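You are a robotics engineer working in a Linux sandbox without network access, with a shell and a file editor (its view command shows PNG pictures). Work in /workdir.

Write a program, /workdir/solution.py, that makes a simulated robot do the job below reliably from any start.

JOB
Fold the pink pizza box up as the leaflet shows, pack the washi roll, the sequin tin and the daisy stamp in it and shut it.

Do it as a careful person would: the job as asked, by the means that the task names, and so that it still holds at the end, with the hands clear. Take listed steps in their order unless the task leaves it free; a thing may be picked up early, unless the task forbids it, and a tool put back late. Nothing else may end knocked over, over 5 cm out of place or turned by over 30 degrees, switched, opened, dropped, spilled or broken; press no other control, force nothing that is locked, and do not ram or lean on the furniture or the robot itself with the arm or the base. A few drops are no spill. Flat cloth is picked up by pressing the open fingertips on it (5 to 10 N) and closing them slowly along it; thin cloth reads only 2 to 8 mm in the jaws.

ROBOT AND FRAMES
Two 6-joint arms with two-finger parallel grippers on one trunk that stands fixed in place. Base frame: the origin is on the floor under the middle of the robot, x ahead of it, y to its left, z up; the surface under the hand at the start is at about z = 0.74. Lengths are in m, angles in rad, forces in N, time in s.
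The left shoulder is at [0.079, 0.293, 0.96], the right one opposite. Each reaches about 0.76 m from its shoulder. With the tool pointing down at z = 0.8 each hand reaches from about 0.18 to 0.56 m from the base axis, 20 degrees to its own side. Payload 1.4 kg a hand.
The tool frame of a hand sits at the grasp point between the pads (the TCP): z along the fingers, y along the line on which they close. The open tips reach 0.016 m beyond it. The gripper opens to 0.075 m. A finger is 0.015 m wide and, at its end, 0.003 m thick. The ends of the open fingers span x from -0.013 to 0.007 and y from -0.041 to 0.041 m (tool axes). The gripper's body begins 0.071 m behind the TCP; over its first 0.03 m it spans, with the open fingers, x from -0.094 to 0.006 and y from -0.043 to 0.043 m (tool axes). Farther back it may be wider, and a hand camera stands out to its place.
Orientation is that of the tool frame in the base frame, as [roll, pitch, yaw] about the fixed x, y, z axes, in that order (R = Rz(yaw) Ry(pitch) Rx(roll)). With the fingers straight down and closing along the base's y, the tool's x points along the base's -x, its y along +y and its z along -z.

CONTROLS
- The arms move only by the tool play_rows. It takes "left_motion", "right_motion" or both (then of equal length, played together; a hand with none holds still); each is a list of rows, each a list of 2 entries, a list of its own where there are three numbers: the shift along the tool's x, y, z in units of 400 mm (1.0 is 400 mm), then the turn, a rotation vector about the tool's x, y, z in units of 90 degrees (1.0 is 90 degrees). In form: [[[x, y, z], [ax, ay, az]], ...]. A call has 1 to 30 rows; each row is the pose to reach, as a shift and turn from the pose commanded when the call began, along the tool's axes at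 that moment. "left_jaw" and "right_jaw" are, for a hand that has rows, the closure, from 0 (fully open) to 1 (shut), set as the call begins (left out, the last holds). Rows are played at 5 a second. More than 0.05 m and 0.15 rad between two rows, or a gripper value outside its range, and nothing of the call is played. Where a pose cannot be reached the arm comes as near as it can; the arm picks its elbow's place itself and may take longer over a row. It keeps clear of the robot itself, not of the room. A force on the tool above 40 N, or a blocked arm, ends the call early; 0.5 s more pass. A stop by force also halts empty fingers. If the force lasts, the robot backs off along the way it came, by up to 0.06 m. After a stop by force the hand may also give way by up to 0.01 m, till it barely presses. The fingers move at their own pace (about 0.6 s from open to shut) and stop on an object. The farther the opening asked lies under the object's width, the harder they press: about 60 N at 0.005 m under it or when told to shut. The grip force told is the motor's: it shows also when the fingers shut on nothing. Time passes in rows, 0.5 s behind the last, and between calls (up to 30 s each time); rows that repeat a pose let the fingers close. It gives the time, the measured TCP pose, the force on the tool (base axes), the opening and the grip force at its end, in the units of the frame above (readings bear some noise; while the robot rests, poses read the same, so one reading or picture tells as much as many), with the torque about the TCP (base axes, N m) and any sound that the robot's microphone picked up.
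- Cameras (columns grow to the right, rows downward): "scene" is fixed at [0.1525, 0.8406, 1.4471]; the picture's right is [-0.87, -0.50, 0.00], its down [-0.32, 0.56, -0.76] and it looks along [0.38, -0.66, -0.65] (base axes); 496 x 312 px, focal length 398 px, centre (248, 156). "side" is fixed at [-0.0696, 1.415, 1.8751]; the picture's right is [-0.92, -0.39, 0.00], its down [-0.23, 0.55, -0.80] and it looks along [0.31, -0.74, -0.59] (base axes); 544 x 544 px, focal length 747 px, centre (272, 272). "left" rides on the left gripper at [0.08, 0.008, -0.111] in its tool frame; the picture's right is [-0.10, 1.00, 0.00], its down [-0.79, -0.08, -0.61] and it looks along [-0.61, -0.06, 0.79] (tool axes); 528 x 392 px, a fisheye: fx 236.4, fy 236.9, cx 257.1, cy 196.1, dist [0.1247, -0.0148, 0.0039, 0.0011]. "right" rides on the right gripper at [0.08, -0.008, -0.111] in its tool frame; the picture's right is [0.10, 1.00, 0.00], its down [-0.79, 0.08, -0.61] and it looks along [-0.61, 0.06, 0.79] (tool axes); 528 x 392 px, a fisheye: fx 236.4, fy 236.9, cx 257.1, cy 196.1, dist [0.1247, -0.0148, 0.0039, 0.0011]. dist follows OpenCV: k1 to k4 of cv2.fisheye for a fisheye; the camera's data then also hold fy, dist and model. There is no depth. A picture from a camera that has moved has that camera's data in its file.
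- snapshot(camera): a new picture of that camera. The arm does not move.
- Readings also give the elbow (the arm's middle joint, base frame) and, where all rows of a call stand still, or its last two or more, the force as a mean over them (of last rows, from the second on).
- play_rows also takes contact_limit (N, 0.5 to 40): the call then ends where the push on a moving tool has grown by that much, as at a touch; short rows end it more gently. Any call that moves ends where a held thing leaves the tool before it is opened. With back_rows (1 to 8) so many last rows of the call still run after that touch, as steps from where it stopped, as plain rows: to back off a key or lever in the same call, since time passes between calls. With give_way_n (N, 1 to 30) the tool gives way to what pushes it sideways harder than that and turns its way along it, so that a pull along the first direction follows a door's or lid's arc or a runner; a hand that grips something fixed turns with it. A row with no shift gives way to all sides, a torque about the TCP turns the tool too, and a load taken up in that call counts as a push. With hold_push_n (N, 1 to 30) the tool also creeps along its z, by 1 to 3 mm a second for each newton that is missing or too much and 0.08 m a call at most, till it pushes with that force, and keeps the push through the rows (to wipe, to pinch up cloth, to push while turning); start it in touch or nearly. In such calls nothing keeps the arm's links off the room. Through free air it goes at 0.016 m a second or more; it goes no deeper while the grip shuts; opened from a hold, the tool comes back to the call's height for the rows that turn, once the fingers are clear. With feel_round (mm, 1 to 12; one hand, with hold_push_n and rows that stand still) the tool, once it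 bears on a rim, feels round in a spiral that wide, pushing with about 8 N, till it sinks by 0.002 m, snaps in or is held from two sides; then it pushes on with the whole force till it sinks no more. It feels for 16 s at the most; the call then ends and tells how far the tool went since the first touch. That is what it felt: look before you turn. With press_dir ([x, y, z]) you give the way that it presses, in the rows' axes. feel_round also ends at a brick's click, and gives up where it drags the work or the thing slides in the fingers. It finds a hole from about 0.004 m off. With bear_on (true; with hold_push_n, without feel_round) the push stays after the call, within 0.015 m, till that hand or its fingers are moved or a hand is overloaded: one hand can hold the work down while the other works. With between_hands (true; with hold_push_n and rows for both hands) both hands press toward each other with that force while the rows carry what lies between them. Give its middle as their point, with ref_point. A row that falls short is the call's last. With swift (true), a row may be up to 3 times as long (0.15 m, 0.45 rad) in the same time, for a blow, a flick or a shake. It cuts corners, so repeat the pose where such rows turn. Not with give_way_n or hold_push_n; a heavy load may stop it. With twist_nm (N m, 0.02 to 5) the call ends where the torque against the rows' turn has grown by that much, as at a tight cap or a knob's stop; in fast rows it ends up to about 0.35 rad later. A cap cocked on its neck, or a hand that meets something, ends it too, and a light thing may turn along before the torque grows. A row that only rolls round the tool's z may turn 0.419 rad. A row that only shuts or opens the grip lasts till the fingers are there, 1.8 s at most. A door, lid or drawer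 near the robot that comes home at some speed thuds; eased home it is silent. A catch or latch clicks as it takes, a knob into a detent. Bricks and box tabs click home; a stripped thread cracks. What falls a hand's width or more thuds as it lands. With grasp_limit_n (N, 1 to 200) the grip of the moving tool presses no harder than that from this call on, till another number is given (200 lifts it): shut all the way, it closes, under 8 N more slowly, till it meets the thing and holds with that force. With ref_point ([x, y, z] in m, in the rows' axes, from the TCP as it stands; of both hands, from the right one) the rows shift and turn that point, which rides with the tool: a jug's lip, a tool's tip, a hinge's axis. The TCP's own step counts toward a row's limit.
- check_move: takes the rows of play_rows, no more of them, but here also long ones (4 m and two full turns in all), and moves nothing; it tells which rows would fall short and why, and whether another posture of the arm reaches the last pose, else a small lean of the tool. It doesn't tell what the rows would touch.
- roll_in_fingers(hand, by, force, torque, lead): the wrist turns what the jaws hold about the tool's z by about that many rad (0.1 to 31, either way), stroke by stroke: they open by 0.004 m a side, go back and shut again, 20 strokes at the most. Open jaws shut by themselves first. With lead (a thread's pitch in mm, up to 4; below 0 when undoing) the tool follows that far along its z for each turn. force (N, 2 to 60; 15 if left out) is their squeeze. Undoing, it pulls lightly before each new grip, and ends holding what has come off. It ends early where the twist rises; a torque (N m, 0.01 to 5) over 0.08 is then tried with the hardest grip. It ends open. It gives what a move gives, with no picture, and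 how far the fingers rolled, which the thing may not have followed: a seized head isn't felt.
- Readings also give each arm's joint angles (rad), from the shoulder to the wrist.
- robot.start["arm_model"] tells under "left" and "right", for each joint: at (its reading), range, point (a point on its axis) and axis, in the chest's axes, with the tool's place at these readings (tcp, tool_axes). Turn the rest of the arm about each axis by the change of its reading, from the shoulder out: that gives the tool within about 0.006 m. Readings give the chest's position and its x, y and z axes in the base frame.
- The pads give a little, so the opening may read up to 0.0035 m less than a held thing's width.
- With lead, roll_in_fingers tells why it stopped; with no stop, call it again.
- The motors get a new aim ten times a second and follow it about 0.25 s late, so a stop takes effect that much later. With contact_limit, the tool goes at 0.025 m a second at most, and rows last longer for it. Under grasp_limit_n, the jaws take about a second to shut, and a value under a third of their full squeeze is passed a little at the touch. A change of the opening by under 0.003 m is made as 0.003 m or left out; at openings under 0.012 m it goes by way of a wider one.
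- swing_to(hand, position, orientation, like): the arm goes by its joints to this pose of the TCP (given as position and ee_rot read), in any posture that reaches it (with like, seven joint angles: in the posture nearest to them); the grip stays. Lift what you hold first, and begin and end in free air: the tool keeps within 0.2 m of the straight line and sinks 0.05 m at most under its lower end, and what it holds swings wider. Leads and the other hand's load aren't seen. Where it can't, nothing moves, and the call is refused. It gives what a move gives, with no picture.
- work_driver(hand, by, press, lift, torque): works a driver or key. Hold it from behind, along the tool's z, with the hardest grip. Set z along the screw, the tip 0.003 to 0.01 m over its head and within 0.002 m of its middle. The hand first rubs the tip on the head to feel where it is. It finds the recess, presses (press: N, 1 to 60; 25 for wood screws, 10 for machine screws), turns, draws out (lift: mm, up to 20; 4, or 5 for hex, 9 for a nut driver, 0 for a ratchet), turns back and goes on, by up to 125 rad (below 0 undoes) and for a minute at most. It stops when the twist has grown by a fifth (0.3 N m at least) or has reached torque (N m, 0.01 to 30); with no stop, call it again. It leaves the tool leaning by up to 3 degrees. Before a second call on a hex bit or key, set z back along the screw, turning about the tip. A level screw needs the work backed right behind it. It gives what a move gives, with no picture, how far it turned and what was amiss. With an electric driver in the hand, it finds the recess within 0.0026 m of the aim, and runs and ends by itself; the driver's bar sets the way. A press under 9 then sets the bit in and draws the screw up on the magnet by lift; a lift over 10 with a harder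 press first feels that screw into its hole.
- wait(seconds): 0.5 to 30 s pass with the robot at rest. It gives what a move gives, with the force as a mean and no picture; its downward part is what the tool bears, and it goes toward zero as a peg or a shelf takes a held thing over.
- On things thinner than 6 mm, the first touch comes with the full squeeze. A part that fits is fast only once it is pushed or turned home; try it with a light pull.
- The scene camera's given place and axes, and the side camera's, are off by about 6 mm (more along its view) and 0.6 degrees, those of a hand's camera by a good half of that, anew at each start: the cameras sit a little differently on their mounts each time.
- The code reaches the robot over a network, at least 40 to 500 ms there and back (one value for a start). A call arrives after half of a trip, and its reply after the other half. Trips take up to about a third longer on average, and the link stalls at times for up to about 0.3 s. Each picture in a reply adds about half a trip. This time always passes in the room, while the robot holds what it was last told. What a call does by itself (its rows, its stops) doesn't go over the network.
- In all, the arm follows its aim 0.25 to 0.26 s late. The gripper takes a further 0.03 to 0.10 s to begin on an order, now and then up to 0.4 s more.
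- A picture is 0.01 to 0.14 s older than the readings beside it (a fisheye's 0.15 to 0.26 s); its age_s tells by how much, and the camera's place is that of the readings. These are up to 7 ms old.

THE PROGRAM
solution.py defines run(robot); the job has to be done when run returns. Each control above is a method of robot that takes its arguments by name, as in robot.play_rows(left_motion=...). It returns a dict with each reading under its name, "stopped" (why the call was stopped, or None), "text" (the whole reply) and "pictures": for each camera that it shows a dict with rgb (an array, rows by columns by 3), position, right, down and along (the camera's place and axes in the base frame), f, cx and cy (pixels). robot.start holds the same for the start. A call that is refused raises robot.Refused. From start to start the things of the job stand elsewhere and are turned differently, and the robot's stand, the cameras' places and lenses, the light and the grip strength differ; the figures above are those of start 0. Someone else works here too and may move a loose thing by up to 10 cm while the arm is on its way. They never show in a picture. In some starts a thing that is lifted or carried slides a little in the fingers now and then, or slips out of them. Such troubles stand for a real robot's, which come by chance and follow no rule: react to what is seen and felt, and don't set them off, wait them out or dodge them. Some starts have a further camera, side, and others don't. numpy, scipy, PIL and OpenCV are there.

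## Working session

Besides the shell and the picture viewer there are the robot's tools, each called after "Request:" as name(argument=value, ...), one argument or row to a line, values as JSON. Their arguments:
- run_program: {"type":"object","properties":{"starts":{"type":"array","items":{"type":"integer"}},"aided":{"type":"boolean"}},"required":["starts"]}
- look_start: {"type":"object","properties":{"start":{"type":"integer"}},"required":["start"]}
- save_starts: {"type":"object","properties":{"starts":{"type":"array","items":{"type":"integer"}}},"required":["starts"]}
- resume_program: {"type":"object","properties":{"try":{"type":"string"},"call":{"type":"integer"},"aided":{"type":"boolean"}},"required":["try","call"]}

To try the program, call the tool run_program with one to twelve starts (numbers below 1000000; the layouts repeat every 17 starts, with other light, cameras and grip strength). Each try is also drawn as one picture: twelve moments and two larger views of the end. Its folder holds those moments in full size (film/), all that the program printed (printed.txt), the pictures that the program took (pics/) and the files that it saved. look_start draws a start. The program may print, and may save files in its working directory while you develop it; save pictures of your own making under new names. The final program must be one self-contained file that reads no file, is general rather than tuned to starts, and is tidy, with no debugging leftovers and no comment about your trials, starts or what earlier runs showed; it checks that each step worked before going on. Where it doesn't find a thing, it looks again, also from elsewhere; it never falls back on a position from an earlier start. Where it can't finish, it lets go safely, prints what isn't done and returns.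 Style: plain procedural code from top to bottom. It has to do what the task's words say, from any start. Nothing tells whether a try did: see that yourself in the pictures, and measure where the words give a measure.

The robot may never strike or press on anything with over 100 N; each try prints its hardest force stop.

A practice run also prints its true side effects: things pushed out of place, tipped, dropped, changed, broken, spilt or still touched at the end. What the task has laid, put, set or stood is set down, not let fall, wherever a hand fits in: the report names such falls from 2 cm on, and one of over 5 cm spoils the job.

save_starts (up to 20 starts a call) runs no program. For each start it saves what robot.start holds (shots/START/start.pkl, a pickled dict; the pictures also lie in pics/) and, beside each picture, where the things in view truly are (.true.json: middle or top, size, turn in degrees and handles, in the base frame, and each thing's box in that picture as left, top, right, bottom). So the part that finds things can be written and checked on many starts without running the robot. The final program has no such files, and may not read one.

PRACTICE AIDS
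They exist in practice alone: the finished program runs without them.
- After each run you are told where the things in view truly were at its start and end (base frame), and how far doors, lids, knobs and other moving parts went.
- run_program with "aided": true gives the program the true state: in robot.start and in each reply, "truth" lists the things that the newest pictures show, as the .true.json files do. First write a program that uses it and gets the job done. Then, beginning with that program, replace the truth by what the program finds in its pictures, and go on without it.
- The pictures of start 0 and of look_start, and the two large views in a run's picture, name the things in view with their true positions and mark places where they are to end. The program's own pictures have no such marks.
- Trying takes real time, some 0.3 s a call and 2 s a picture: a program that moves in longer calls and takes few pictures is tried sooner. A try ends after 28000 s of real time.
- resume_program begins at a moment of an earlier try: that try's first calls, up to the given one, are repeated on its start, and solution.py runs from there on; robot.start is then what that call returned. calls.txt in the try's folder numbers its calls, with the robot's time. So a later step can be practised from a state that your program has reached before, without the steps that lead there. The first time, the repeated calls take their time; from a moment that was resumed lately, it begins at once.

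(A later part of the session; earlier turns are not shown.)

View /workdir/v/all_scene_a.png

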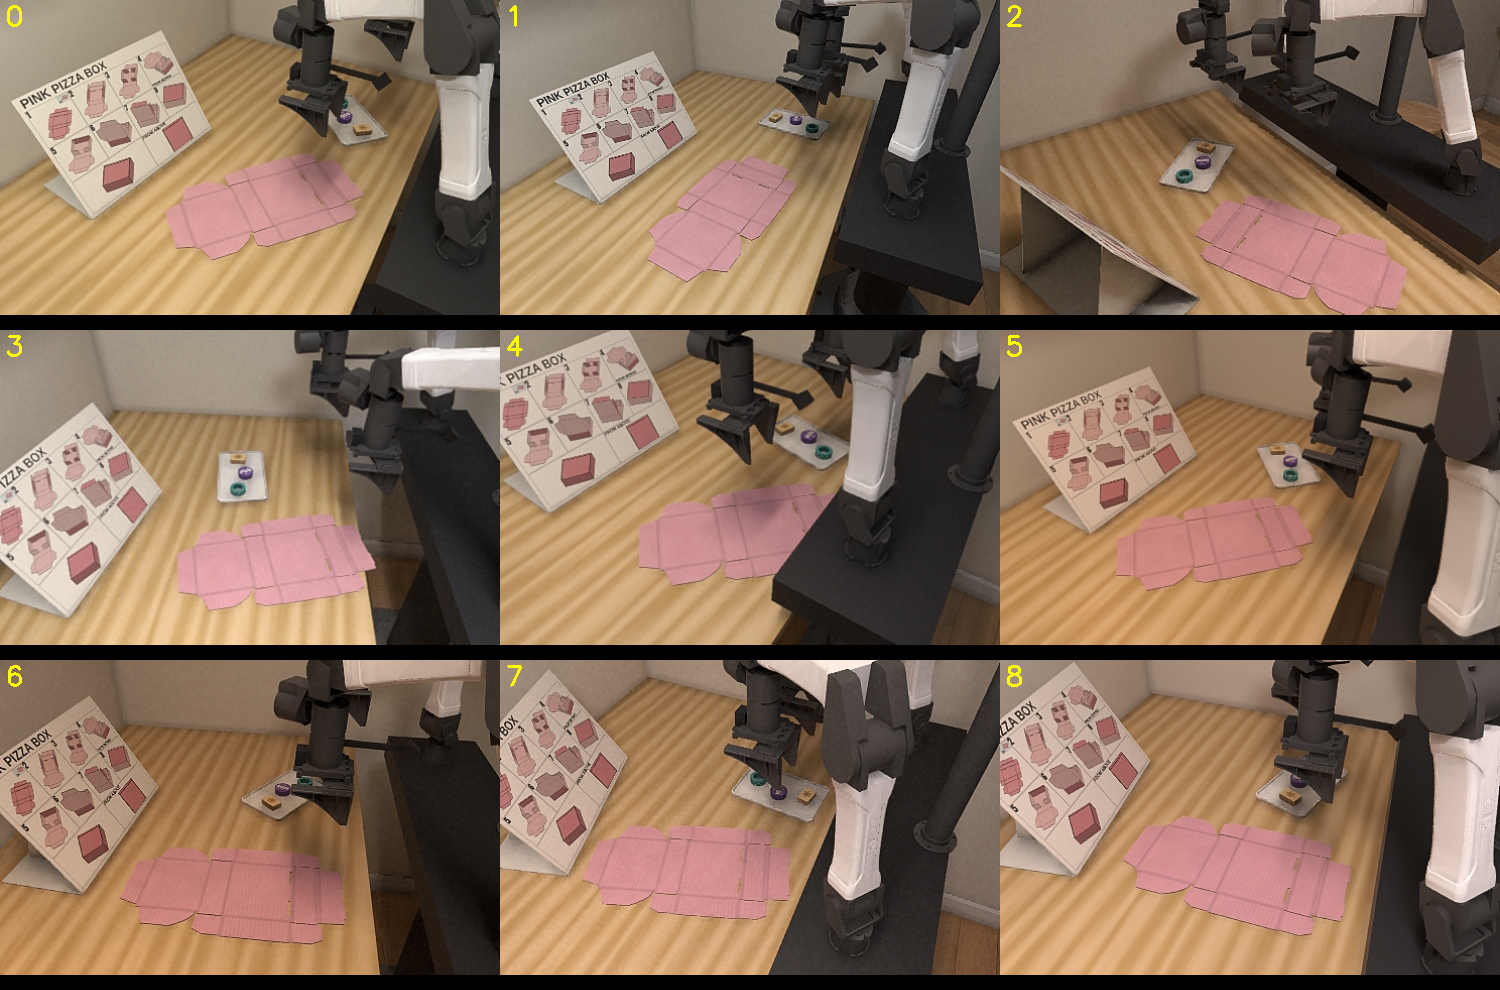

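View /workdir/v/all_scene_b.png

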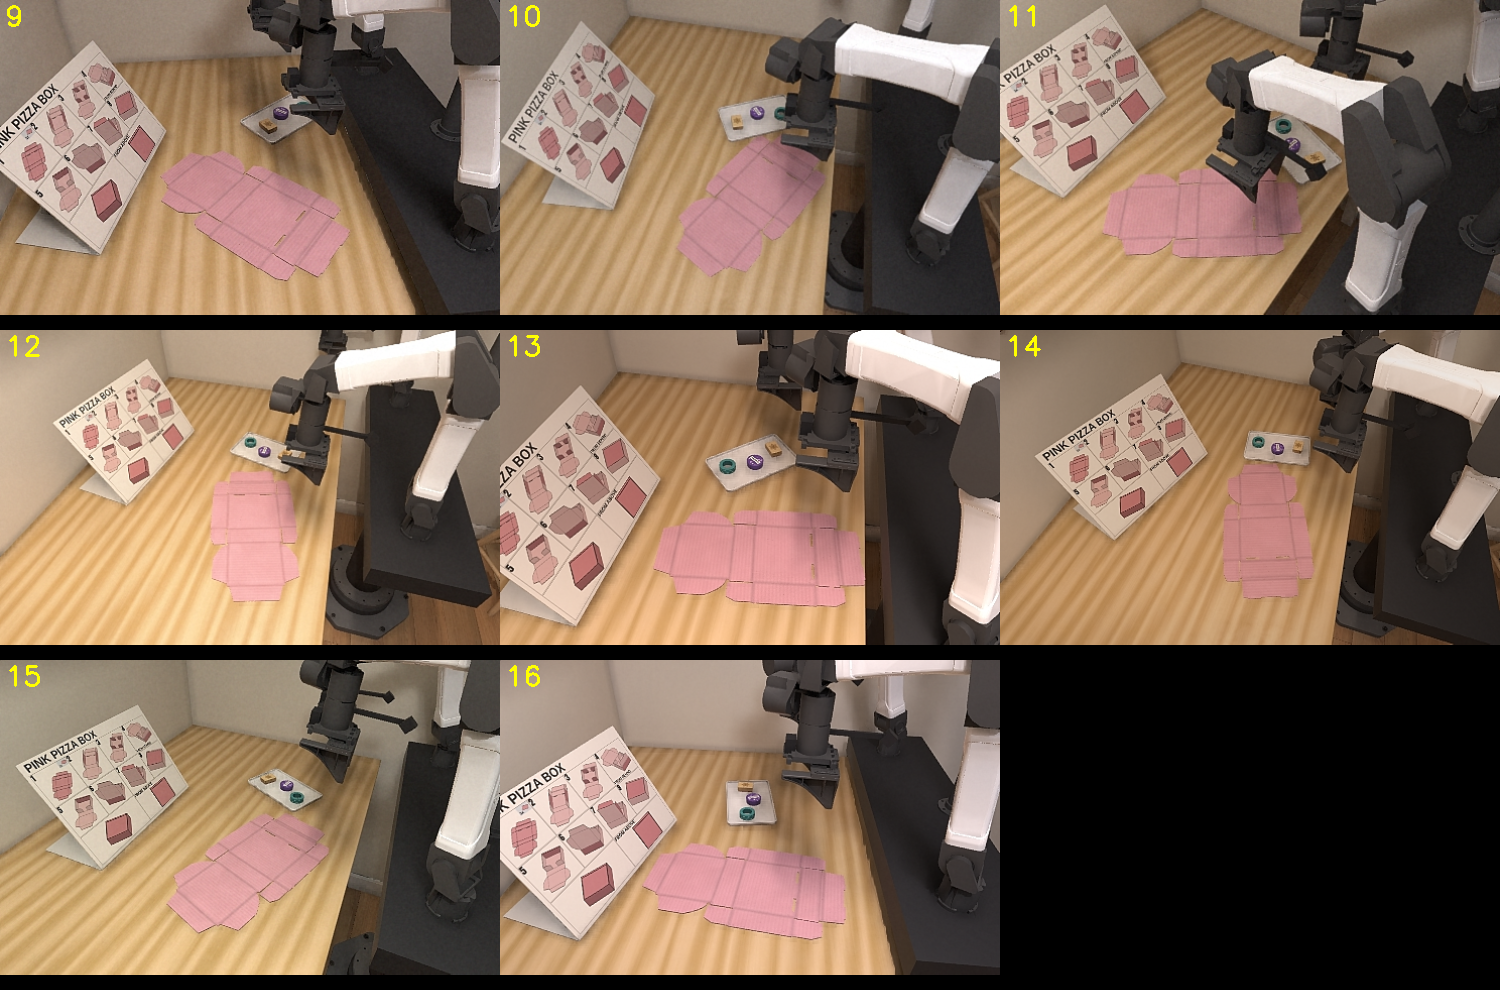

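```bash
cd /workdir; cat > geo0.py <<'E'
import json,glob,numpy as np,collections
acc=collections.defaultdict(list)
other=collections.defaultdict(list)
for s in range(17):
    things={}
    for f in glob.glob(f'shots/{s}/pics/*.true.json'):
        for t in json.load(open(f))['things']: things[t['name']]=t
    b=things['pink pizza box']
    # refine yaw from pivots
    a=np.array(things['pink pizza box inner wall']['pivot']);c=np.array(things['pink pizza box back wall']['pivot'])
    yaw=np.radians(b['yaw'])
    R=np.array([[np.cos(yaw),-np.sin(yaw),0],[np.sin(yaw),np.cos(yaw),0],[0,0,1]])
    o=np.array(b['centre'])
    for n,t in things.items():
        if 'pivot' in t:
            acc[n].append(np.r_[R.T@(t['centre']-o),R.T@(t['pivot']-o),R.T@t['axis'],R.T@(t['handles'][0]-o) if 'handles' in t else [0,0,0],t['shut_open']])
        else: other[n].append((s,t.get('centre',t.get('top')),t.get('size'),t.get('yaw')))
np.set_printoptions(precision=4,suppress=True,linewidth=200)
for n,v in acc.items(): print(n,len(v),np.mean(v,0))
for n,v in other.items(): print(n,len(v),v[:2])
for n,v in other.items():
    if 'leaf' in n or 'card' in n:
        for x in v: print(x)
E
python3 geo0.py
```

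```text
Traceback (most recent call last):
  File "/workdir/geo0.py", line 10, in <module>
    a=np.array(things['pink pizza box inner wall']['pivot']);c=np.array(things['pink pizza box back wall']['pivot'])
               ~~~~~~^^^^^^^^^^^^^^^^^^^^^^^^^^^^^
KeyError: 'pink pizza box inner wall'
```

```bash
cd /workdir; python3 -c "
import cv2,numpy as np
ims=[]
for s in range(17):
    im=cv2.imread(f'shots/{s}/pics/000_side.png')
    im=cv2.resize(im,(300,300))
    cv2.putText(im,str(s),(5,25),0,0.9,(0,255,255),2)
    ims.append(im)
ims+= [ims[0]*0]*3
cv2.imwrite('v/all_side.png',np.vstack([np.hstack(ims[i*5:i*5+5]) for i in range(4)]))
"
```

```text
(no output)
```

View /workdir/v/all_side.png

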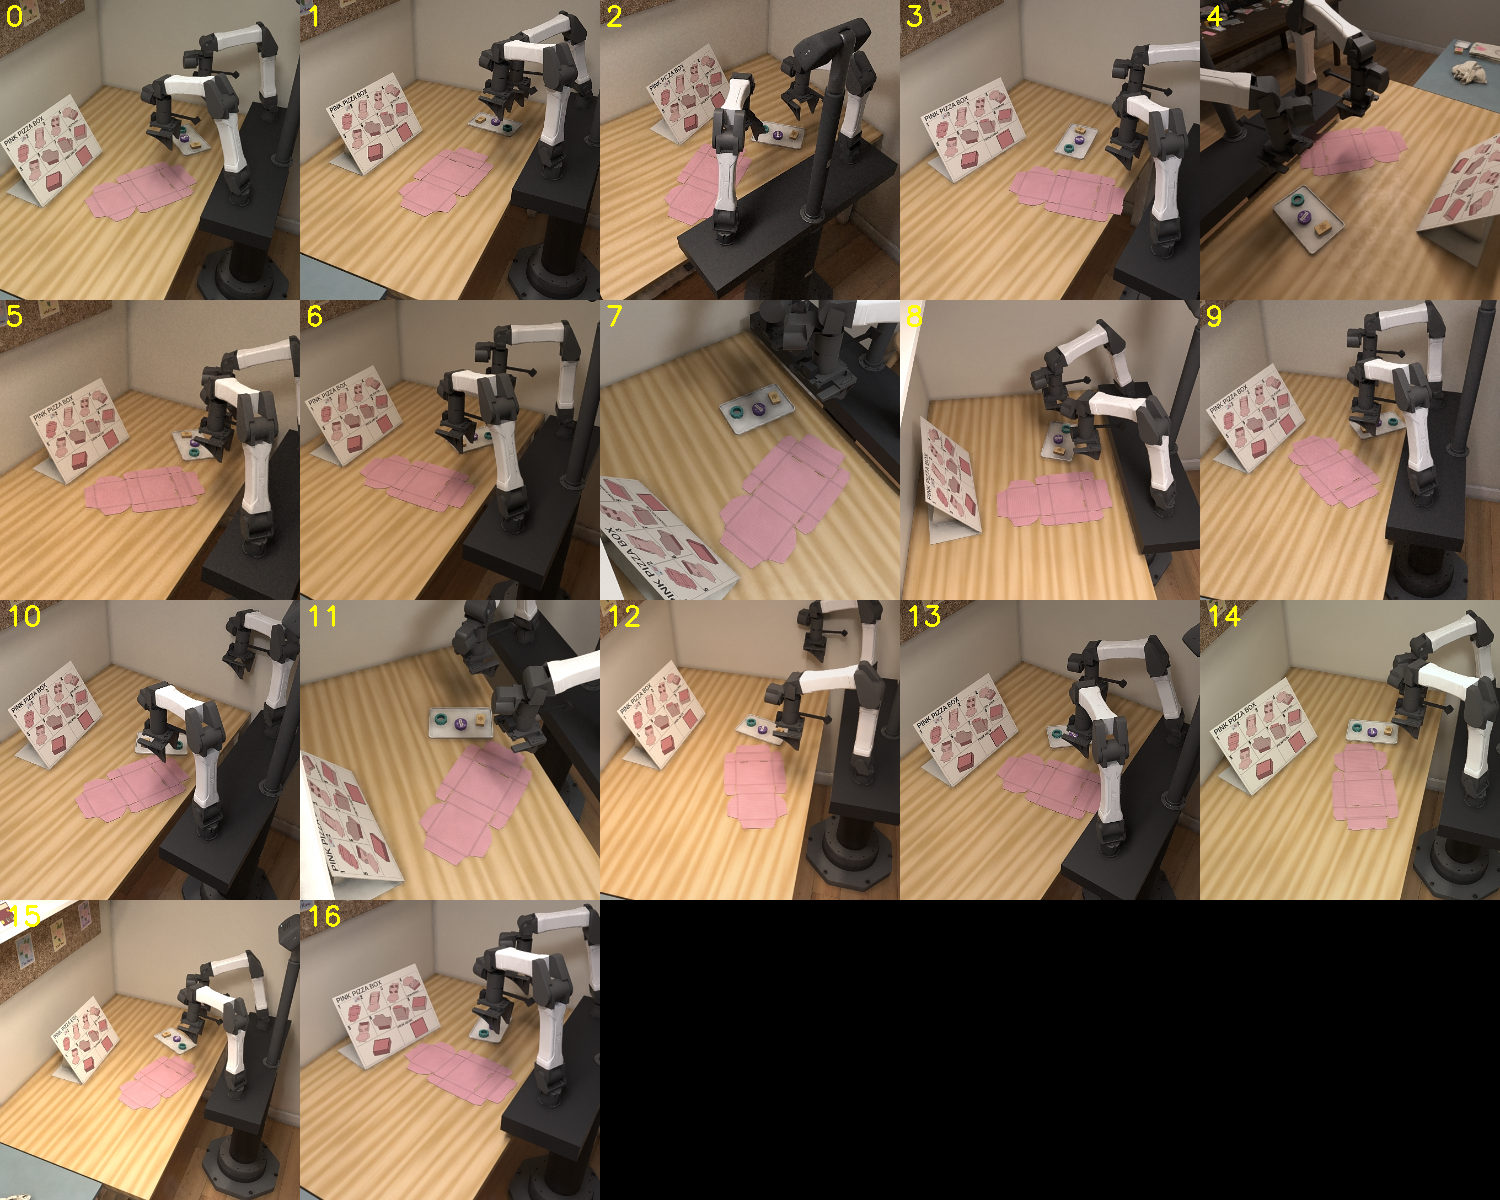

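```bash
cd /workdir; sed -i "/refine yaw/,+1d" geo0.py; python3 geo0.py
```

```text
pink pizza box front wall 17 [-0.0001 -0.0931  0.     -0.     -0.0692  0.     -0.9999 -0.0012  0.      0.      0.      0.     90.      0.    ]
pink pizza box wall top 17 [ 0.0002 -0.1206  0.     -0.0001 -0.1171  0.     -0.9999 -0.0012  0.      0.      0.      0.     90.      0.    ]
pink pizza box inner wall 16 [-0.     -0.1476  0.     -0.0001 -0.1238  0.     -0.9997 -0.0013  0.     -0.0001 -0.1631  0.     90.      0.    ]
pink pizza box left front ear 16 [-0.1006 -0.095   0.     -0.1014 -0.0658  0.     -0.9999 -0.0014  0.     -0.0908 -0.1177  0.     90.      0.    ]
pink pizza box left side 16 [-0.1008  0.      0.     -0.0766 -0.      0.     -0.0014  0.9999  0.      0.      0.      0.     90.      0.    ]
pink pizza box right front ear 15 [ 0.1006 -0.0948  0.      0.1013 -0.0656  0.     -0.9995 -0.0012  0.      0.0963 -0.1175  0.     90.      0.    ]
pink pizza box right side 17 [ 0.1005 -0.      0.      0.0764  0.      0.      0.0012 -0.9999  0.      0.      0.      0.     90.      0.    ]
pink pizza box back wall 17 [-0.0002  0.0933  0.     -0.0001  0.0692  0.      0.9999  0.0012  0.      0.      0.      0.     90.      0.    ]
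pink pizza box left back ear 15 [-0.1006  0.0927  0.     -0.1013  0.0658  0.      0.9996  0.0012  0.     -0.091   0.1132  0.     90.      0.    ]
pink pizza box right back ear 13 [ 0.1003  0.0928  0.      0.1011  0.0659  0.      0.9998  0.0012  0.      0.0959  0.1133  0.     90.      0.    ]
pink pizza box left lid wing 5 [-0.0901  0.1841  0.     -0.0718  0.1813  0.     -0.0018  1.0003  0.     -0.1039  0.1954  0.     90.      0.    ]
pink pizza box lid 5 [-0.0004  0.1815  0.     -0.0002  0.117   0.      1.0024  0.0023  0.      0.      0.      0.     90.      0.    ]
pink pizza box right lid wing 2 [ 0.0893  0.1848  0.      0.0713  0.182   0.      0.001  -1.0026  0.      0.1035  0.1958  0.     90.      0.    ]
pink pizza box lid flap 1 [-0.0003  0.2651  0.      0.0001  0.2458  0.      0.9996 -0.002   0.     -0.      0.2778  0.     90.      0.    ]
pink pizza box 17 [(0, [0.422, 0.224, 0.741], [0.153, 0.138, 0.003], -38.0), (1, [0.448, 0.274, 0.741], [0.153, 0.138, 0.003], -7.0)]
washi roll 17 [(0, [0.449, -0.203, 0.752], [0.044, 0.044, 0.016], 47.0), (1, [0.357, -0.138, 0.752], [0.044, 0.044, 0.016], -96.0)]
pink pizza box inside 17 [(0, [0.423, 0.225, 0.743], [0.126, 0.101], -38.0), (1, [0.449, 0.276, 0.743], [0.126, 0.101], -7.0)]
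sequin tin 17 [(0, [0.412, -0.137, 0.752], [0.046, 0.046, 0.017], 59.0), (1, [0.427, -0.169, 0.752], [0.046, 0.046, 0.017], -84.0)]
daisy stamp 17 [(0, [0.346, -0.103, 0.753], [0.048, 0.032, 0.018], 39.0), (1, [0.5, -0.157, 0.753], [0.048, 0.032, 0.018], -104.0)]
goods tray 15 [(0, [0.404, -0.146, 0.746], [0.14, 0.23, 0.012], 47.0), (1, [0.428, -0.157, 0.746], [0.14, 0.23, 0.012], -96.0)]
```

```bash
cd /workdir; cat > kin.py <<'E'
import numpy as np, pickle
from scipy.spatial.transform import Rotation as Rot
np.set_printoptions(precision=4,suppress=True,linewidth=200)
def fk_model(m,q):
    R=np.eye(3);t=np.zeros(3);out=[]
    for i in range(7):
        a=np.array(m['axis'][i]);p=np.array(m['point'][i])
        out.append((R@p+t,R@a))
        if not a.any(): continue
        r=Rot.from_rotvec(a/np.linalg.norm(a)*(q[i]-m['at'][i])).as_matrix()
        t=R@(p-r@p)+t;R=R@r
    return R@np.array(m['tcp'])+t,R@np.array(m['tool_axes']).T,out
if __name__=='__main__':
  for s in (0,3):
    d=pickle.load(open(f'shots/{s}/start.pkl','rb'))
    for h in ('left','right'):
        p,R,o=fk_model(d['arm_model'][h],[0,0,0,np.pi/2,np.pi/2,np.pi/2,0])
        print(h,p,R.T.ravel())
        for x in o: print('  ',x)
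  d=pickle.load(open(f'shots/0/start.pkl','rb'))
  c=d['pictures']['scene']
  def bp(u,v,z=0.74):
    r=c['along']+c['right']*(u-c['cx'])/c['f']+c['down']*(v-c['cy'])/c['f']
    return c['position']+r*(z-c['position'][2])/r[2]
  print(bp(91.7,217.3),bp(209.3,127.3),bp(44,184))
  for z in (0.9,0.95,1.0): print(bp(11.7,99.3,z),bp(160,30.7,z))
E
python3 kin.py
```

```text
left [0.2809 0.3    0.0837] [-1.     -0.0001 -0.0002 -0.0001  1.      0.      0.0001  0.     -1.    ]
   (array([ 0.06  ,  0.3   , -0.0409]), array([ 0.,  0., -1.]))
   (array([0.08, 0.3 , 0.  ]), array([-0.,  1.,  0.]))
   (array([0.08, 0.3 , 0.  ]), array([0., 0., 0.]))
   (array([0.0799, 0.3   , 0.264 ]), array([-0.,  1.,  0.]))
   (array([0.325 , 0.3   , 0.3241]), array([-0.,  1.,  0.]))
   (array([0.3645, 0.3   , 0.25  ]), array([1.0001, 0.    , 0.0001]))
   (array([0.325 , 0.3001, 0.2148]), array([-0.0001, -0.    ,  1.    ]))
right [ 0.281  -0.3     0.0837] [-1.      0.      0.     -0.      1.      0.0001 -0.0001  0.0001 -1.    ]
   (array([ 0.06  , -0.3   , -0.0409]), array([0., 0., 1.]))
   (array([ 0.08, -0.3 ,  0.  ]), array([0., 1., 0.]))
   (array([ 0.08, -0.3 ,  0.  ]), array([0., 0., 0.]))
   (array([ 0.08 , -0.3  ,  0.264]), array([ 0.,  1., -0.]))
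   (array([ 0.325 , -0.3   ,  0.3239]), array([ 0.,  1., -0.]))
   (array([ 0.3645, -0.3   ,  0.25  ]), array([-1.    ,  0.    ,  0.0001]))
   (array([ 0.325 , -0.3   ,  0.2147]), array([-0.0001,  0.0001, -1.    ]))
left [0.281  0.3001 0.0837] [-1.      0.     -0.0001  0.      1.      0.      0.     -0.     -1.    ]
   (array([ 0.06  ,  0.3   , -0.0409]), array([ 0.,  0., -1.]))
   (array([0.08, 0.3 , 0.  ]), array([0.0001, 1.    , 0.    ]))
   (array([0.08, 0.3 , 0.  ]), array([0., 0., 0.]))
   (array([0.08  , 0.2999, 0.264 ]), array([0.0001, 1.    , 0.    ]))
   (array([0.325 , 0.2999, 0.324 ]), array([ 0.0001,  1.    , -0.    ]))
   (array([0.3645, 0.3   , 0.25  ]), array([ 1.    , -0.    ,  0.0001]))
   (array([0.325 , 0.3   , 0.2147]), array([-0.,  0.,  1.]))
right [ 0.281  -0.3     0.0837] [-1.      0.0001 -0.      0.0001  1.      0.0001 -0.      0.0001 -1.    ]
   (array([ 0.06  , -0.3   , -0.0409]), array([0., 0., 1.]))
   (array([ 0.08, -0.3 ,  0.  ]), array([0.0001, 0.9999, 0.    ]))
   (array([ 0.08, -0.3 ,  0.  ]), array([0., 0., 0.]))
   (array([ 0.08  , -0.3   ,  0.2639]), array([ 0.0001,  0.9999, -0.    ]))
   (array([ 0.3249, -0.3   ,  0.324 ]), array([ 0.0001,  0.9999, -0.    ]))
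   (array([ 0.3645, -0.3   ,  0.25  ]), array([-1.    ,  0.0001,  0.    ]))
   (array([ 0.325 , -0.3   ,  0.2147]), array([-0.    ,  0.0001, -1.    ]))
[0.7711 0.4929 0.74  ] [0.7326 0.0653 0.74  ] [0.9589 0.4742 0.74  ]
[1.1042 0.3921 0.9   ] [ 1.0522 -0.1294  0.9   ]
[1.0172 0.4331 0.95  ] [ 0.9699 -0.0407  0.95  ]
[0.9302 0.4741 1.    ] [0.8877 0.0479 1.    ]
```

```bash
cd /workdir; cat > solution.py <<'E'
import numpy as np, time, os, sys
from scipy.spatial.transform import Rotation as Rot
np.set_printoptions(precision=4,suppress=True,linewidth=200)
def run(robot):
    print(os.getcwd(), os.listdir('.'))
    print([a for a in dir(robot) if not a.startswith('_')])
    s=robot.start
    print(s.keys())
    cmd={h:(np.array(s[h+'_position']),Rot.from_euler('xyz',s[h+'_ee_rot']).as_matrix()) for h in('left','right')}
    def go(h,p,R,**kw):
        p0,R0=cmd[h]
        d=R0.T@(p-p0);w=Rot.from_matrix(R0.T@R).as_rotvec()
        n=int(max(np.linalg.norm(d)/0.03,np.linalg.norm(w)/0.12))+1
        rows=[[list(d*k/n/0.4),list(w*k/n/(np.pi/2))] for k in range(1,n+1)]
        rows+=[rows[-1]]*2
        if kw.pop('check',0): print(robot.check_move(**{h+'_motion':rows}))
        r=robot.play_rows(**{h+'_motion':rows},**kw)
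        cmd[h]=(p,R)
        print('cmd',p,Rot.from_matrix(R).as_euler('xyz'))
        print(r['text'],list(r['pictures'].keys()),[k for k in r])
        return r
    D=np.diag([-1.,1,-1])
    R=Rot.from_euler('y',-38,degrees=True).as_matrix()@D
    for cam in ([0.64,0.28,1.0],[0.70,0.38,1.0],[0.68,0.17,1.0],[0.66,0.38,0.95],[0.65,0.17,0.95]):
        p=np.array(cam)-R@np.array([0.08,0.008,-0.111])
        go('left',p,R,check=1)
        r=robot.snapshot(camera='left')
        print(r['text'])
E
```

```text
(no output)
```

Request:
run_program(
  starts=[0],
  aided=true,
)

```text
start 0: the program ran to its end; ended at 12 s after 15 calls; force stops 0; side effects: none; picture: runs/002_start0/film.png
truly, at the start (base frame, m): pink pizza box middle [0.422, 0.224, 0.741], turned -38.0 degrees; washi roll middle [0.449, -0.203, 0.752], turned 47.0 degrees; pink pizza box inside top [0.423, 0.225, 0.743], turned -38.0 degrees; sequin tin middle [0.412, -0.137, 0.752], turned 59.0 degrees; daisy stamp middle [0.346, -0.103, 0.753], turned 39.0 degrees; pink pizza box front wall middle [0.364, 0.151, 0.741], turned to -0.0 degrees (shut 90.0, open 0.0); pink pizza box wall top middle [0.347, 0.129, 0.741], turned to -0.0 degrees (shut 90.0, open 0.0); pink pizza box inner wall middle [0.331, 0.108, 0.741], turned to 0.0 degrees (shut 90.0, open 0.0); pink pizza box left front ear middle [0.284, 0.211, 0.741], turned to -0.0 degrees (shut 90.0, open 0.0); pink pizza box left side middle [0.343, 0.286, 0.741], turned to -0.0 degrees (shut 90.0, open 0.0); pink pizza box right front ear middle [0.442, 0.087, 0.741], turned to -0.0 degrees (shut 90.0, open 0.0); pink pizza box right side middle [0.501, 0.162, 0.741], turned to -0.0 degrees (shut 90.0, open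 0.0); goods tray middle [0.404, -0.146, 0.746], turned 47.0 degrees; pink pizza box back wall middle [0.479, 0.298, 0.741], turned to -0.0 degrees (shut 90.0, open 0.0); pink pizza box left back ear middle [0.4, 0.359, 0.741], turned to 0.0 degrees (shut 90.0, open 0.0); pink pizza box right back ear middle [0.558, 0.235, 0.741], turned to 0.0 degrees (shut 90.0, open 0.0)
truly, at the end (base frame, m): pink pizza box middle [0.422, 0.224, 0.741], turned -38.0 degrees; washi roll middle [0.449, -0.203, 0.752], turned 47.0 degrees; pink pizza box inside top [0.423, 0.225, 0.743], turned -38.0 degrees; sequin tin middle [0.412, -0.137, 0.752], turned 59.0 degrees; daisy stamp middle [0.346, -0.103, 0.753], turned 39.0 degrees; pink pizza box right side middle [0.501, 0.162, 0.741], turned to -0.0 degrees (shut 90.0, open 0.0); pink pizza box right back ear middle [0.558, 0.235, 0.741], turned to 0.0 degrees (shut 90.0, open 0.0); pink pizza box back wall middle [0.479, 0.298, 0.741], turned to -0.0 degrees (shut 90.0, open 0.0); pink pizza box right lid wing middle [0.606, 0.314, 0.741], turned to 0.0 degrees (shut 90.0, open 0.0); pink pizza box right front ear middle [0.442, 0.087, 0.741], turned to -0.0 degrees (shut 90.0, open 0.0); pink pizza box lid middle [0.534, 0.367, 0.741], turned to 0.0 degrees (shut 90.0, open 0.0); pink pizza box front wall middle [0.364, 0.151, 0.741], turned to -0.0 degrees (shut 90.0, open 0.0); pink pizza box wall top middle [0.347, 0.129, 0.741], turned to -0.0 degrees (shut 90.0, open 0.0); pink pizza box left side middle [0.343, 0.286, 0.741], turned to -0.0 degrees (shut 90.0, open 0.0); pink pizza box left back ear middle [0.4, 0.359, 0.741], turned to 0.0 degrees (shut 90.0, open 0.0); goods tray middle [0.404, -0.146, 0.746],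 turned 47.0 degrees
truly, parts that move: pink pizza box front wall turns from 90 (shut) to 0 (open) degrees: -0 at the start, -0 to -0 on the way, -0 at the end; pink pizza box wall top turns from 90 (shut) to 0 (open) degrees: -0 at the start, -0 to -0 on the way, -0 at the end; pink pizza box inner wall turns from 90 (shut) to 0 (open) degrees: 0 at the start, 0 to 0 on the way, 0 at the end; pink pizza box left front ear turns from 90 (shut) to 0 (open) degrees: -0 at the start, -0 to -0 on the way, -0 at the end; pink pizza box left side turns from 90 (shut) to 0 (open) degrees: -0 at the start, -0 to -0 on the way, -0 at the end; pink pizza box right front ear turns from 90 (shut) to 0 (open) degrees: -0 at the start, -0 to -0 on the way, -0 at the end; pink pizza box right side turns from 90 (shut) to 0 (open) degrees: -0 at the start, -0 to -0 on the way, -0 at the end; pink pizza box back wall turns from 90 (shut) to 0 (open) degrees: -0 at the start, -0 to -0 on the way, -0 at the end
back ear', 'centre': [0.4, 0.359, 0.741], 'handles': [[0.42, 0.369, 0.741]], 'moves': 'turns', 'axis': [0.79, -0.62, 0.0], 'pivot': [0.383, 0.338, 0.741], 'now': 0.0, 'shut_open': [90.0, 0.0]}, {'name': 'pink pizza box right back ear', 'centre': [0.558, 0.235, 0.741], 'handles': [[0.567, 0.254, 0.741]], 'moves': 'turns', 'axis': [0.79, -0.62, 0.0], 'pivot': [0.542, 0.213, 0.741], 'now': 0.0, 'shut_open': [90.0, 0.0]}, {'name': 'goods tray', 'centre': [0.404, -0.146, 0.746], 'size': [0.14, 0.23, 0.012], 'yaw': 47.0, 'tilt': 0, 'foot_top_z': [0.74, 0.752]}, {'name': 'pink pizza box left side', 'centre': [0.343, 0.286, 0.741], 'moves': 'turns', 'axis': [0.62, 0.79, 0.0], 'pivot': [0.362, 0.271, 0.741], 'now': -0.0, 'shut_open': [90.0, 0.0]}, {'name': 'pink pizza box right side', 'centre':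 [0.501, 0.162, 0.741], 'moves': 'turns', 'axis': [-0.62, -0.79, 0.0], 'pivot': [0.482, 0.177, 0.741], 'now': -0.0, 'shut_open': [90.0, 0.0]}, {'name': 'leaflet', 'centre': [0.843, 0.301, 0.873], 'size': [0.42, 0.193, 0.265], 'yaw': -95.0, 'tilt': 0, 'foot_top_z': [0.74, 1.005]}], 'pictures': {}}
cmd [0.7814 0.162  0.9118] [3.1416 0.6632 3.1416]
time: 12.1
left_position: [0.5273, 0.1966, 0.9122]
left_ee_rot: [-3.136, 0.358, 3.124]
left_wrist_force: [-4.5, 1.5, -1.9]
left_mean force: [-4.09, 0.76, -2.22]
left_wrist_torque: [-0.05, -0.05, -0.05]
left_finger_gap: 0.0749
left_gripper_force: 0.2
left_joint angles: [0.223, 0.672, 0.0, 1.194, 0.923, 1.639, 0.194]
left_elbow: [0.24, 0.2589, 1.1671]
right_position: [0.3007, -0.1442, 0.9934]
right_ee_rot: [3.129, -0.002, -3.136]
right_wrist_force: [-0.9, -0.1, -0.6]
right_mean force: [0.04, -0.14, 0.16]
right_wrist_torque: [-0.02, -0.01, -0.01]
right_finger_gap: 0.0749
right_gripper_force: 0.0
right_joint angles: [0.496, 0.199, 0.0, 1.553, 1.386, 1.559, 0.49]
right_elbow: [0.1231, -0.2659, 1.219]
left joints allow a turn about the tool's z of: [2.269, -1.92]
chest position: [0.0001, -0.0, 0.9601]
chest axes: [[1.0, 0.0, 0.0], [0.0, 1.0, 0.0], [0.0, 0.0, 1.0]] [] ['stopped', 'text', 'time', 'left_position', 'left_ee_rot', 'left_wrist_force', 'left_mean force', 'left_wrist_torque', 'left_finger_gap', 'left_gripper_force', 'left_joint angles', 'left_elbow', 'right_position', 'right_ee_rot', 'right_wrist_force', 'right_mean force', 'right_wrist_torque', 'right_finger_gap', 'right_gripper_force', 'right_joint angles', 'right_elbow', "left joints allow a turn about the tool's z of", 'chest position', 'chest axes', 'truth', 'pictures']
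taken
```

```bash
cd /workdir; ls runs/002_start0 runs/002_start0/*/; cat runs/002_start0/calls.txt; cut -c1-700 runs/002_start0/printed.txt | grep -v '^right_\|^chest pos' | head -70
```

```text
runs/002_start0:
calls.txt
film
film.png
pics
printed.txt
solution.py

runs/002_start0/film/:
00_0s.png
01_0s.png
02_6s.png
03_6s.png
04_6s.png
05_6s.png
06_12s.png
07_12s.png
08_12s.png
09_12s.png
10_12s.png
11_12s.png

runs/002_start0/pics/:
000_left.json
000_left.png
000_right.json
000_right.png
000_scene.json
000_scene.png
000_side.json
000_side.png
003_left.json
003_left.png
006_left.json
006_left.png
010_left.json
010_left.png
013_left.json
013_left.png
017_left.json
017_left.png
1 0.1 s check_move
2 2.6 s play_rows
3 2.9 s snapshot
4 3.1 s check_move
5 4.1 s play_rows
6 4.3 s snapshot
7 4.5 s check_move
8 5.7 s play_rows
9 5.8 s snapshot
10 6.2 s check_move
11 8.9 s play_rows
12 9.1 s snapshot
13 9.4 s check_move
14 12.1 s play_rows
15 12.3 s snapshot
/workdir/runs/002_start0 ['.link', 'solution.py', 'printed.txt', 'pics']
['Refused', 'start']
dict_keys(['stopped', 'text', 'time', 'left_position', 'left_ee_rot', 'left_wrist_force', 'left_wrist_torque', 'left_finger_gap', 'left_gripper_force', 'left_joint angles', 'left_elbow', 'right_position', 'right_ee_rot', 'right_wrist_force', 'right_wrist_torque', 'right_finger_gap', 'right_gripper_force', 'right_joint angles', 'right_elbow', 'chest position', 'chest axes', 'truth', 'pictures', 'arm_model'])
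{'stopped': None, 'text': "left hand would fall short: row 8, 9, 10, 11, 12, 13, 14, 15, 16, 17 (row 8: the arm can't take that pose from this posture; short by 0.003 m and 0.0 rad; no clear posture reaches the last pose from here)", 'left hand would fall short': "row 8, 9, 10, 11, 12, 13, 14, 15, 16, 17 (row 8: the arm can't take that pose from this posture; short by 0.003 m and 0.0 rad; no clear posture reaches the last pose from here)", 'truth': [{'name': 'pink pizza box', 'centre': [0.422, 0.224, 0.741], 'size': [0.153, 0.138, 0.003], 'yaw': -38.0, 'tilt': 0, 'foot_top_z': [0.74, 0.743]}, {'name': 'washi roll', 'centre': [0.449, -0.203, 0.752], 'size': [0.044, 0.044, 0.016], 'yaw': 47.0,
cmd [0.7714 0.272  0.9618] [3.1416 0.6632 3.1416]
time: 2.6
left_position: [0.5763, 0.2197, 0.9633]
left_ee_rot: [-3.126, 0.377, -3.136]
left_wrist_force: [-2.8, -0.2, 0.4]
left_wrist_torque: [-0.11, -0.06, 0.07]
left_finger_gap: 0.0749
left_gripper_force: 0.0
left_joint angles: [0.155, 1.037, 0.0, 0.33, 1.401, 1.614, 0.148]
left_elbow: [0.3039, 0.2621, 1.094]
left hand out of reach, approached as far as the arm can: row 8 (row 8: joint 4 at its end (1 is at the shoulder); short by 0.004 m and 0.0 rad)
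left joints allow a turn about the tool's z of: [0.349, -0.175]
chest axes: [[1.0, 0.0, 0.0001], [0.0, 1.0, 0.0], [-0.0001, 0.0, 1.0]] [] ['stopped', 'text', 'time', 'left_position', 'left_ee_rot', 'left_wrist_force', 'left_wrist_torque', 'left_finger_gap', 'left_gripper_force', 'left_joint angles', 'left_elbow', 'left hand out of reach, approached as far as the arm can', 'right_position', 'right_ee_rot', 'right_wrist_force', 'right_wrist_torque', 'right_finger_gap', 'right_gripper_force', 'right_joint angles', 'right_elbow', "left joints allow a turn about the tool's z of", 'chest position', 'chest axes', 'truth', 'pictures']
taken
{'stopped': None, 'text': "left hand would fall short: row 1, 2, 3, 4, 5, 6 (row 1: the arm can't take that pose from this posture; short by 0.02 m and 0.0 rad; no clear posture reaches the last pose from here; it does with the tool turned by [0.0, -0.262, 0.0] rad about the base axes)", 'left hand would fall short': "row 1, 2, 3, 4, 5, 6 (row 1: the arm can't take that pose from this posture; short by 0.02 m and 0.0 rad; no clear posture reaches the last pose from here; it does with the tool turned by [0.0, -0.262, 0.0] rad about the base axes)", 'truth': [{'name': 'pink pizza box', 'centre': [0.422, 0.224, 0.741], 'size': [0.153, 0.138, 0.003], 'yaw': -38.0, 'tilt': 0, 'foot_top_z': [0.74,
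cmd [0.8314 0.372  0.9618] [3.1416 0.6632 3.1416]
time: 4.1
left_position: [0.5773, 0.2301, 0.9635]
left_ee_rot: [-3.134, 0.375, -3.14]
left_wrist_force: [-2.7, 0.7, -0.6]
left_wrist_torque: [-0.05, -0.02, 0.0]
left_finger_gap: 0.0749
left_gripper_force: 0.0
left_joint angles: [0.138, 1.045, 0.0, 0.311, 1.412, 1.614, 0.131]
left_elbow: [0.3059, 0.2661, 1.0922]
left hand out of reach, approached as far as the arm can: row 1 (row 1: the arm can't take that pose from this posture; short by 0.021 m and 0.0 rad)
left joints allow a turn about the tool's z of: [2.269, -1.92]
chest axes: [[1.0, 0.0, 0.0], [0.0, 1.0, 0.0], [0.0, 0.0, 1.0]] [] ['stopped', 'text', 'time', 'left_position', 'left_ee_rot', 'left_wrist_force', 'left_wrist_torque', 'left_finger_gap', 'left_gripper_force', 'left_joint angles', 'left_elbow', 'left hand out of reach, approached as far as the arm can', 'right_position', 'right_ee_rot', 'right_wrist_force', 'right_wrist_torque', 'right_finger_gap', 'right_gripper_force', 'right_joint angles', 'right_elbow', "left joints allow a turn about the tool's z of", 'chest position', 'chest axes', 'truth', 'pictures']
taken
{'stopped': None, 'text': "left hand would fall short: row 2, 3, 4, 5, 6, 7, 8, 9, 10 (row 2: the arm can't take that pose from this posture; short by 0.027 m and 0.0 rad; no clear posture reaches the last pose from here; it does with the tool turned by [-0.175, -0.192, -0.07] rad about the base axes)", 'left hand would fall short': "row 2, 3, 4, 5, 6, 7, 8, 9, 10 (row 2: the arm can't take that pose from this posture; short by 0.027 m and 0.0 rad; no clear posture reaches the last pose from here; it does with the tool turned by [-0.175, -0.192, -0.07] rad about the base axes)", 'truth': [{'name': 'pink pizza box', 'centre': [0.422, 0.224, 0.741],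 'size': [0.153, 0.138, 0.003], 'yaw': -38.0,
cmd [0.8114 0.162  0.9618] [3.1416 0.6632 3.1416]
time: 5.7
left_position: [0.573, 0.1987, 0.9642]
left_ee_rot: [-3.131, 0.379, 3.126]
left_wrist_force: [-0.3, 0.6, 0.7]
left_wrist_torque: [0.01, 0.0, -0.06]
left_finger_gap: 0.0749
left_gripper_force: 0.0
left_joint angles: [0.199, 1.068, 0.0, 0.264, 1.435, 1.628, 0.169]
left_elbow: [0.3061, 0.2499, 1.0872]
left hand out of reach, approached as far as the arm can: row 2 (row 2: the arm can't take that pose from this posture; short by 0.018 m and 0.0 rad)
left joints allow a turn about the tool's z of: [0.524, -0.175]
chest axes: [[1.0, 0.0, 0.0], [0.0, 1.0, 0.0], [0.0, 0.0, 1.0]] [] ['stopped', 'text', 'time', 'left_position', 'left_ee_rot', 'left_wrist_force', 'left_wrist_torque', 'left_finger_gap', 'left_gripper_force', 'left_joint angles', 'left_elbow', 'left hand out of reach, approached as far as the arm can', 'right_position', 'right_ee_rot', 'right_wrist_force', 'right_wrist_torque', 'right_finger_gap', 'right_gripper_force', 'right_joint angles', 'right_elbow', "left joints allow a turn about the tool's z of", 'chest position', 'chest axes', 'truth', 'pictures']
taken
{'stopped': None, 'text': 'every row is in reach', 'every row is in reach': '', 'truth': [{'name': 'pink pizza box', 'centre': [0.422, 0.224, 0.741], 'size': [0.153, 0.138, 0.003], 'yaw': -38.0, 'tilt': 0, 'foot_top_z': [0.74, 0.743]}, {'name': 'washi roll', 'centre': [0.449, -0.203, 0.752], 'size': [0.044, 0.044, 0.016], 'yaw': 47.0, 'tilt': 0, 'foot_top_z': [0.744, 0.76]}, {'name': 'pink pizza box inside', 'top': [0.423, 0.225, 0.743], 'size': [0.126, 0.101], 'yaw': -38.0}, {'name': 'sequin tin', 'centre': [0.412, -0.137, 0.752], 'size': [0.046, 0.046, 0.017], 'yaw': 59.0, 'tilt': 0, 'foot_top_z': [0.744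, 0.761]}, {'name': 'daisy stamp', 'centre': [0.346, -0.103, 0.753], 'size': [0.048, 0.
cmd [0.7914 0.372  0.9118] [3.1416 0.6632 3.1416]
time: 8.9
left_position: [0.5383, 0.4084, 0.908]
left_ee_rot: [3.133, 0.339, -3.133]
left_wrist_force: [6.7, 1.6, 1.5]
left_mean force: [6.22, 1.2, 1.29]
left_wrist_torque: [0.03, 0.09, 0.09]
left_finger_gap: 0.0749
left_gripper_force: 0.1
left_joint angles: [-0.225, 0.752, 0.0, 1.072, 0.986, 1.508, -0.206]
left_elbow: [0.255, 0.3451, 1.1531]
left joints allow a turn about the tool's z of: [1.745, -2.269]
chest axes: [[1.0, 0.0, 0.0], [0.0, 1.0, 0.0], [0.0, 0.0, 1.0]] [] ['stopped', 'text', 'time', 'left_position', 'left_ee_rot', 'left_wrist_force', 'left_mean force', 'left_wrist_torque', 'left_finger_gap', 'left_gripper_force', 'left_joint angles', 'left_elbow', 'right_position', 'right_ee_rot', 'right_wrist_force', 'right_mean force', 'right_wrist_torque', 'right_finger_gap', 'right_gripper_force', 'right_joint angles', 'right_elbow', "left joints allow a turn about the tool's z of", 'chest position', 'chest axes', 'truth', 'pictures']
taken
{'stopped': None, 'text': 'every row is in reach', 'every row is in reach': '', 'truth': [{'name': 'pink pizza box', 'centre': [0.422, 0.224, 0.741], 'size': [0.153, 0.138, 0.003], 'yaw': -38.0, 'tilt': 0, 'foot_top_z': [0.74, 0.743]}, {'name': 'washi roll', 'centre': [0.449, -0.203, 0.752], 'size': [0.044, 0.044, 0.016], 'yaw': 47.0, 'tilt': 0, 'foot_top_z': [0.744, 0.76]}, {'name': 'pink pizza box inside', 'top': [0.423, 0.225, 0.743], 'size': [0.126, 0.101], 'yaw': -38.0}, {'name': 'sequin tin', 'centre': [0.412, -0.137, 0.752], 'size': [0.046, 0.046, 0.017], 'yaw': 59.0, 'tilt': 0, 'foot_top_z': [0.744, 0.761]}, {'name': 'daisy stamp', 'centre': [0.346, -0.103, 0.753], 'size': [0.048, 0.
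cmd [0.7814 0.162  0.9118] [3.1416 0.6632 3.1416]
time: 12.1
left_position: [0.5273, 0.1966, 0.9122]
left_ee_rot: [-3.136, 0.358, 3.124]
left_wrist_force: [-4.5, 1.5, -1.9]
left_mean force: [-4.09, 0.76, -2.22]
```

```bash
cd /workdir; python3 -c "
import cv2,numpy as np
ims=[cv2.imread(f'runs/002_start0/pics/{n}_left.png')[::-1,::-1] for n in ('003','006','010','013')]
cv2.imwrite('v/a.png',cv2.resize(np.vstack([np.hstack(ims[:2]),np.hstack(ims[2:])]),None,fx=1.4,fy=1.4,interpolation=cv2.INTER_CUBIC))
"
```

```text
(no output)
```

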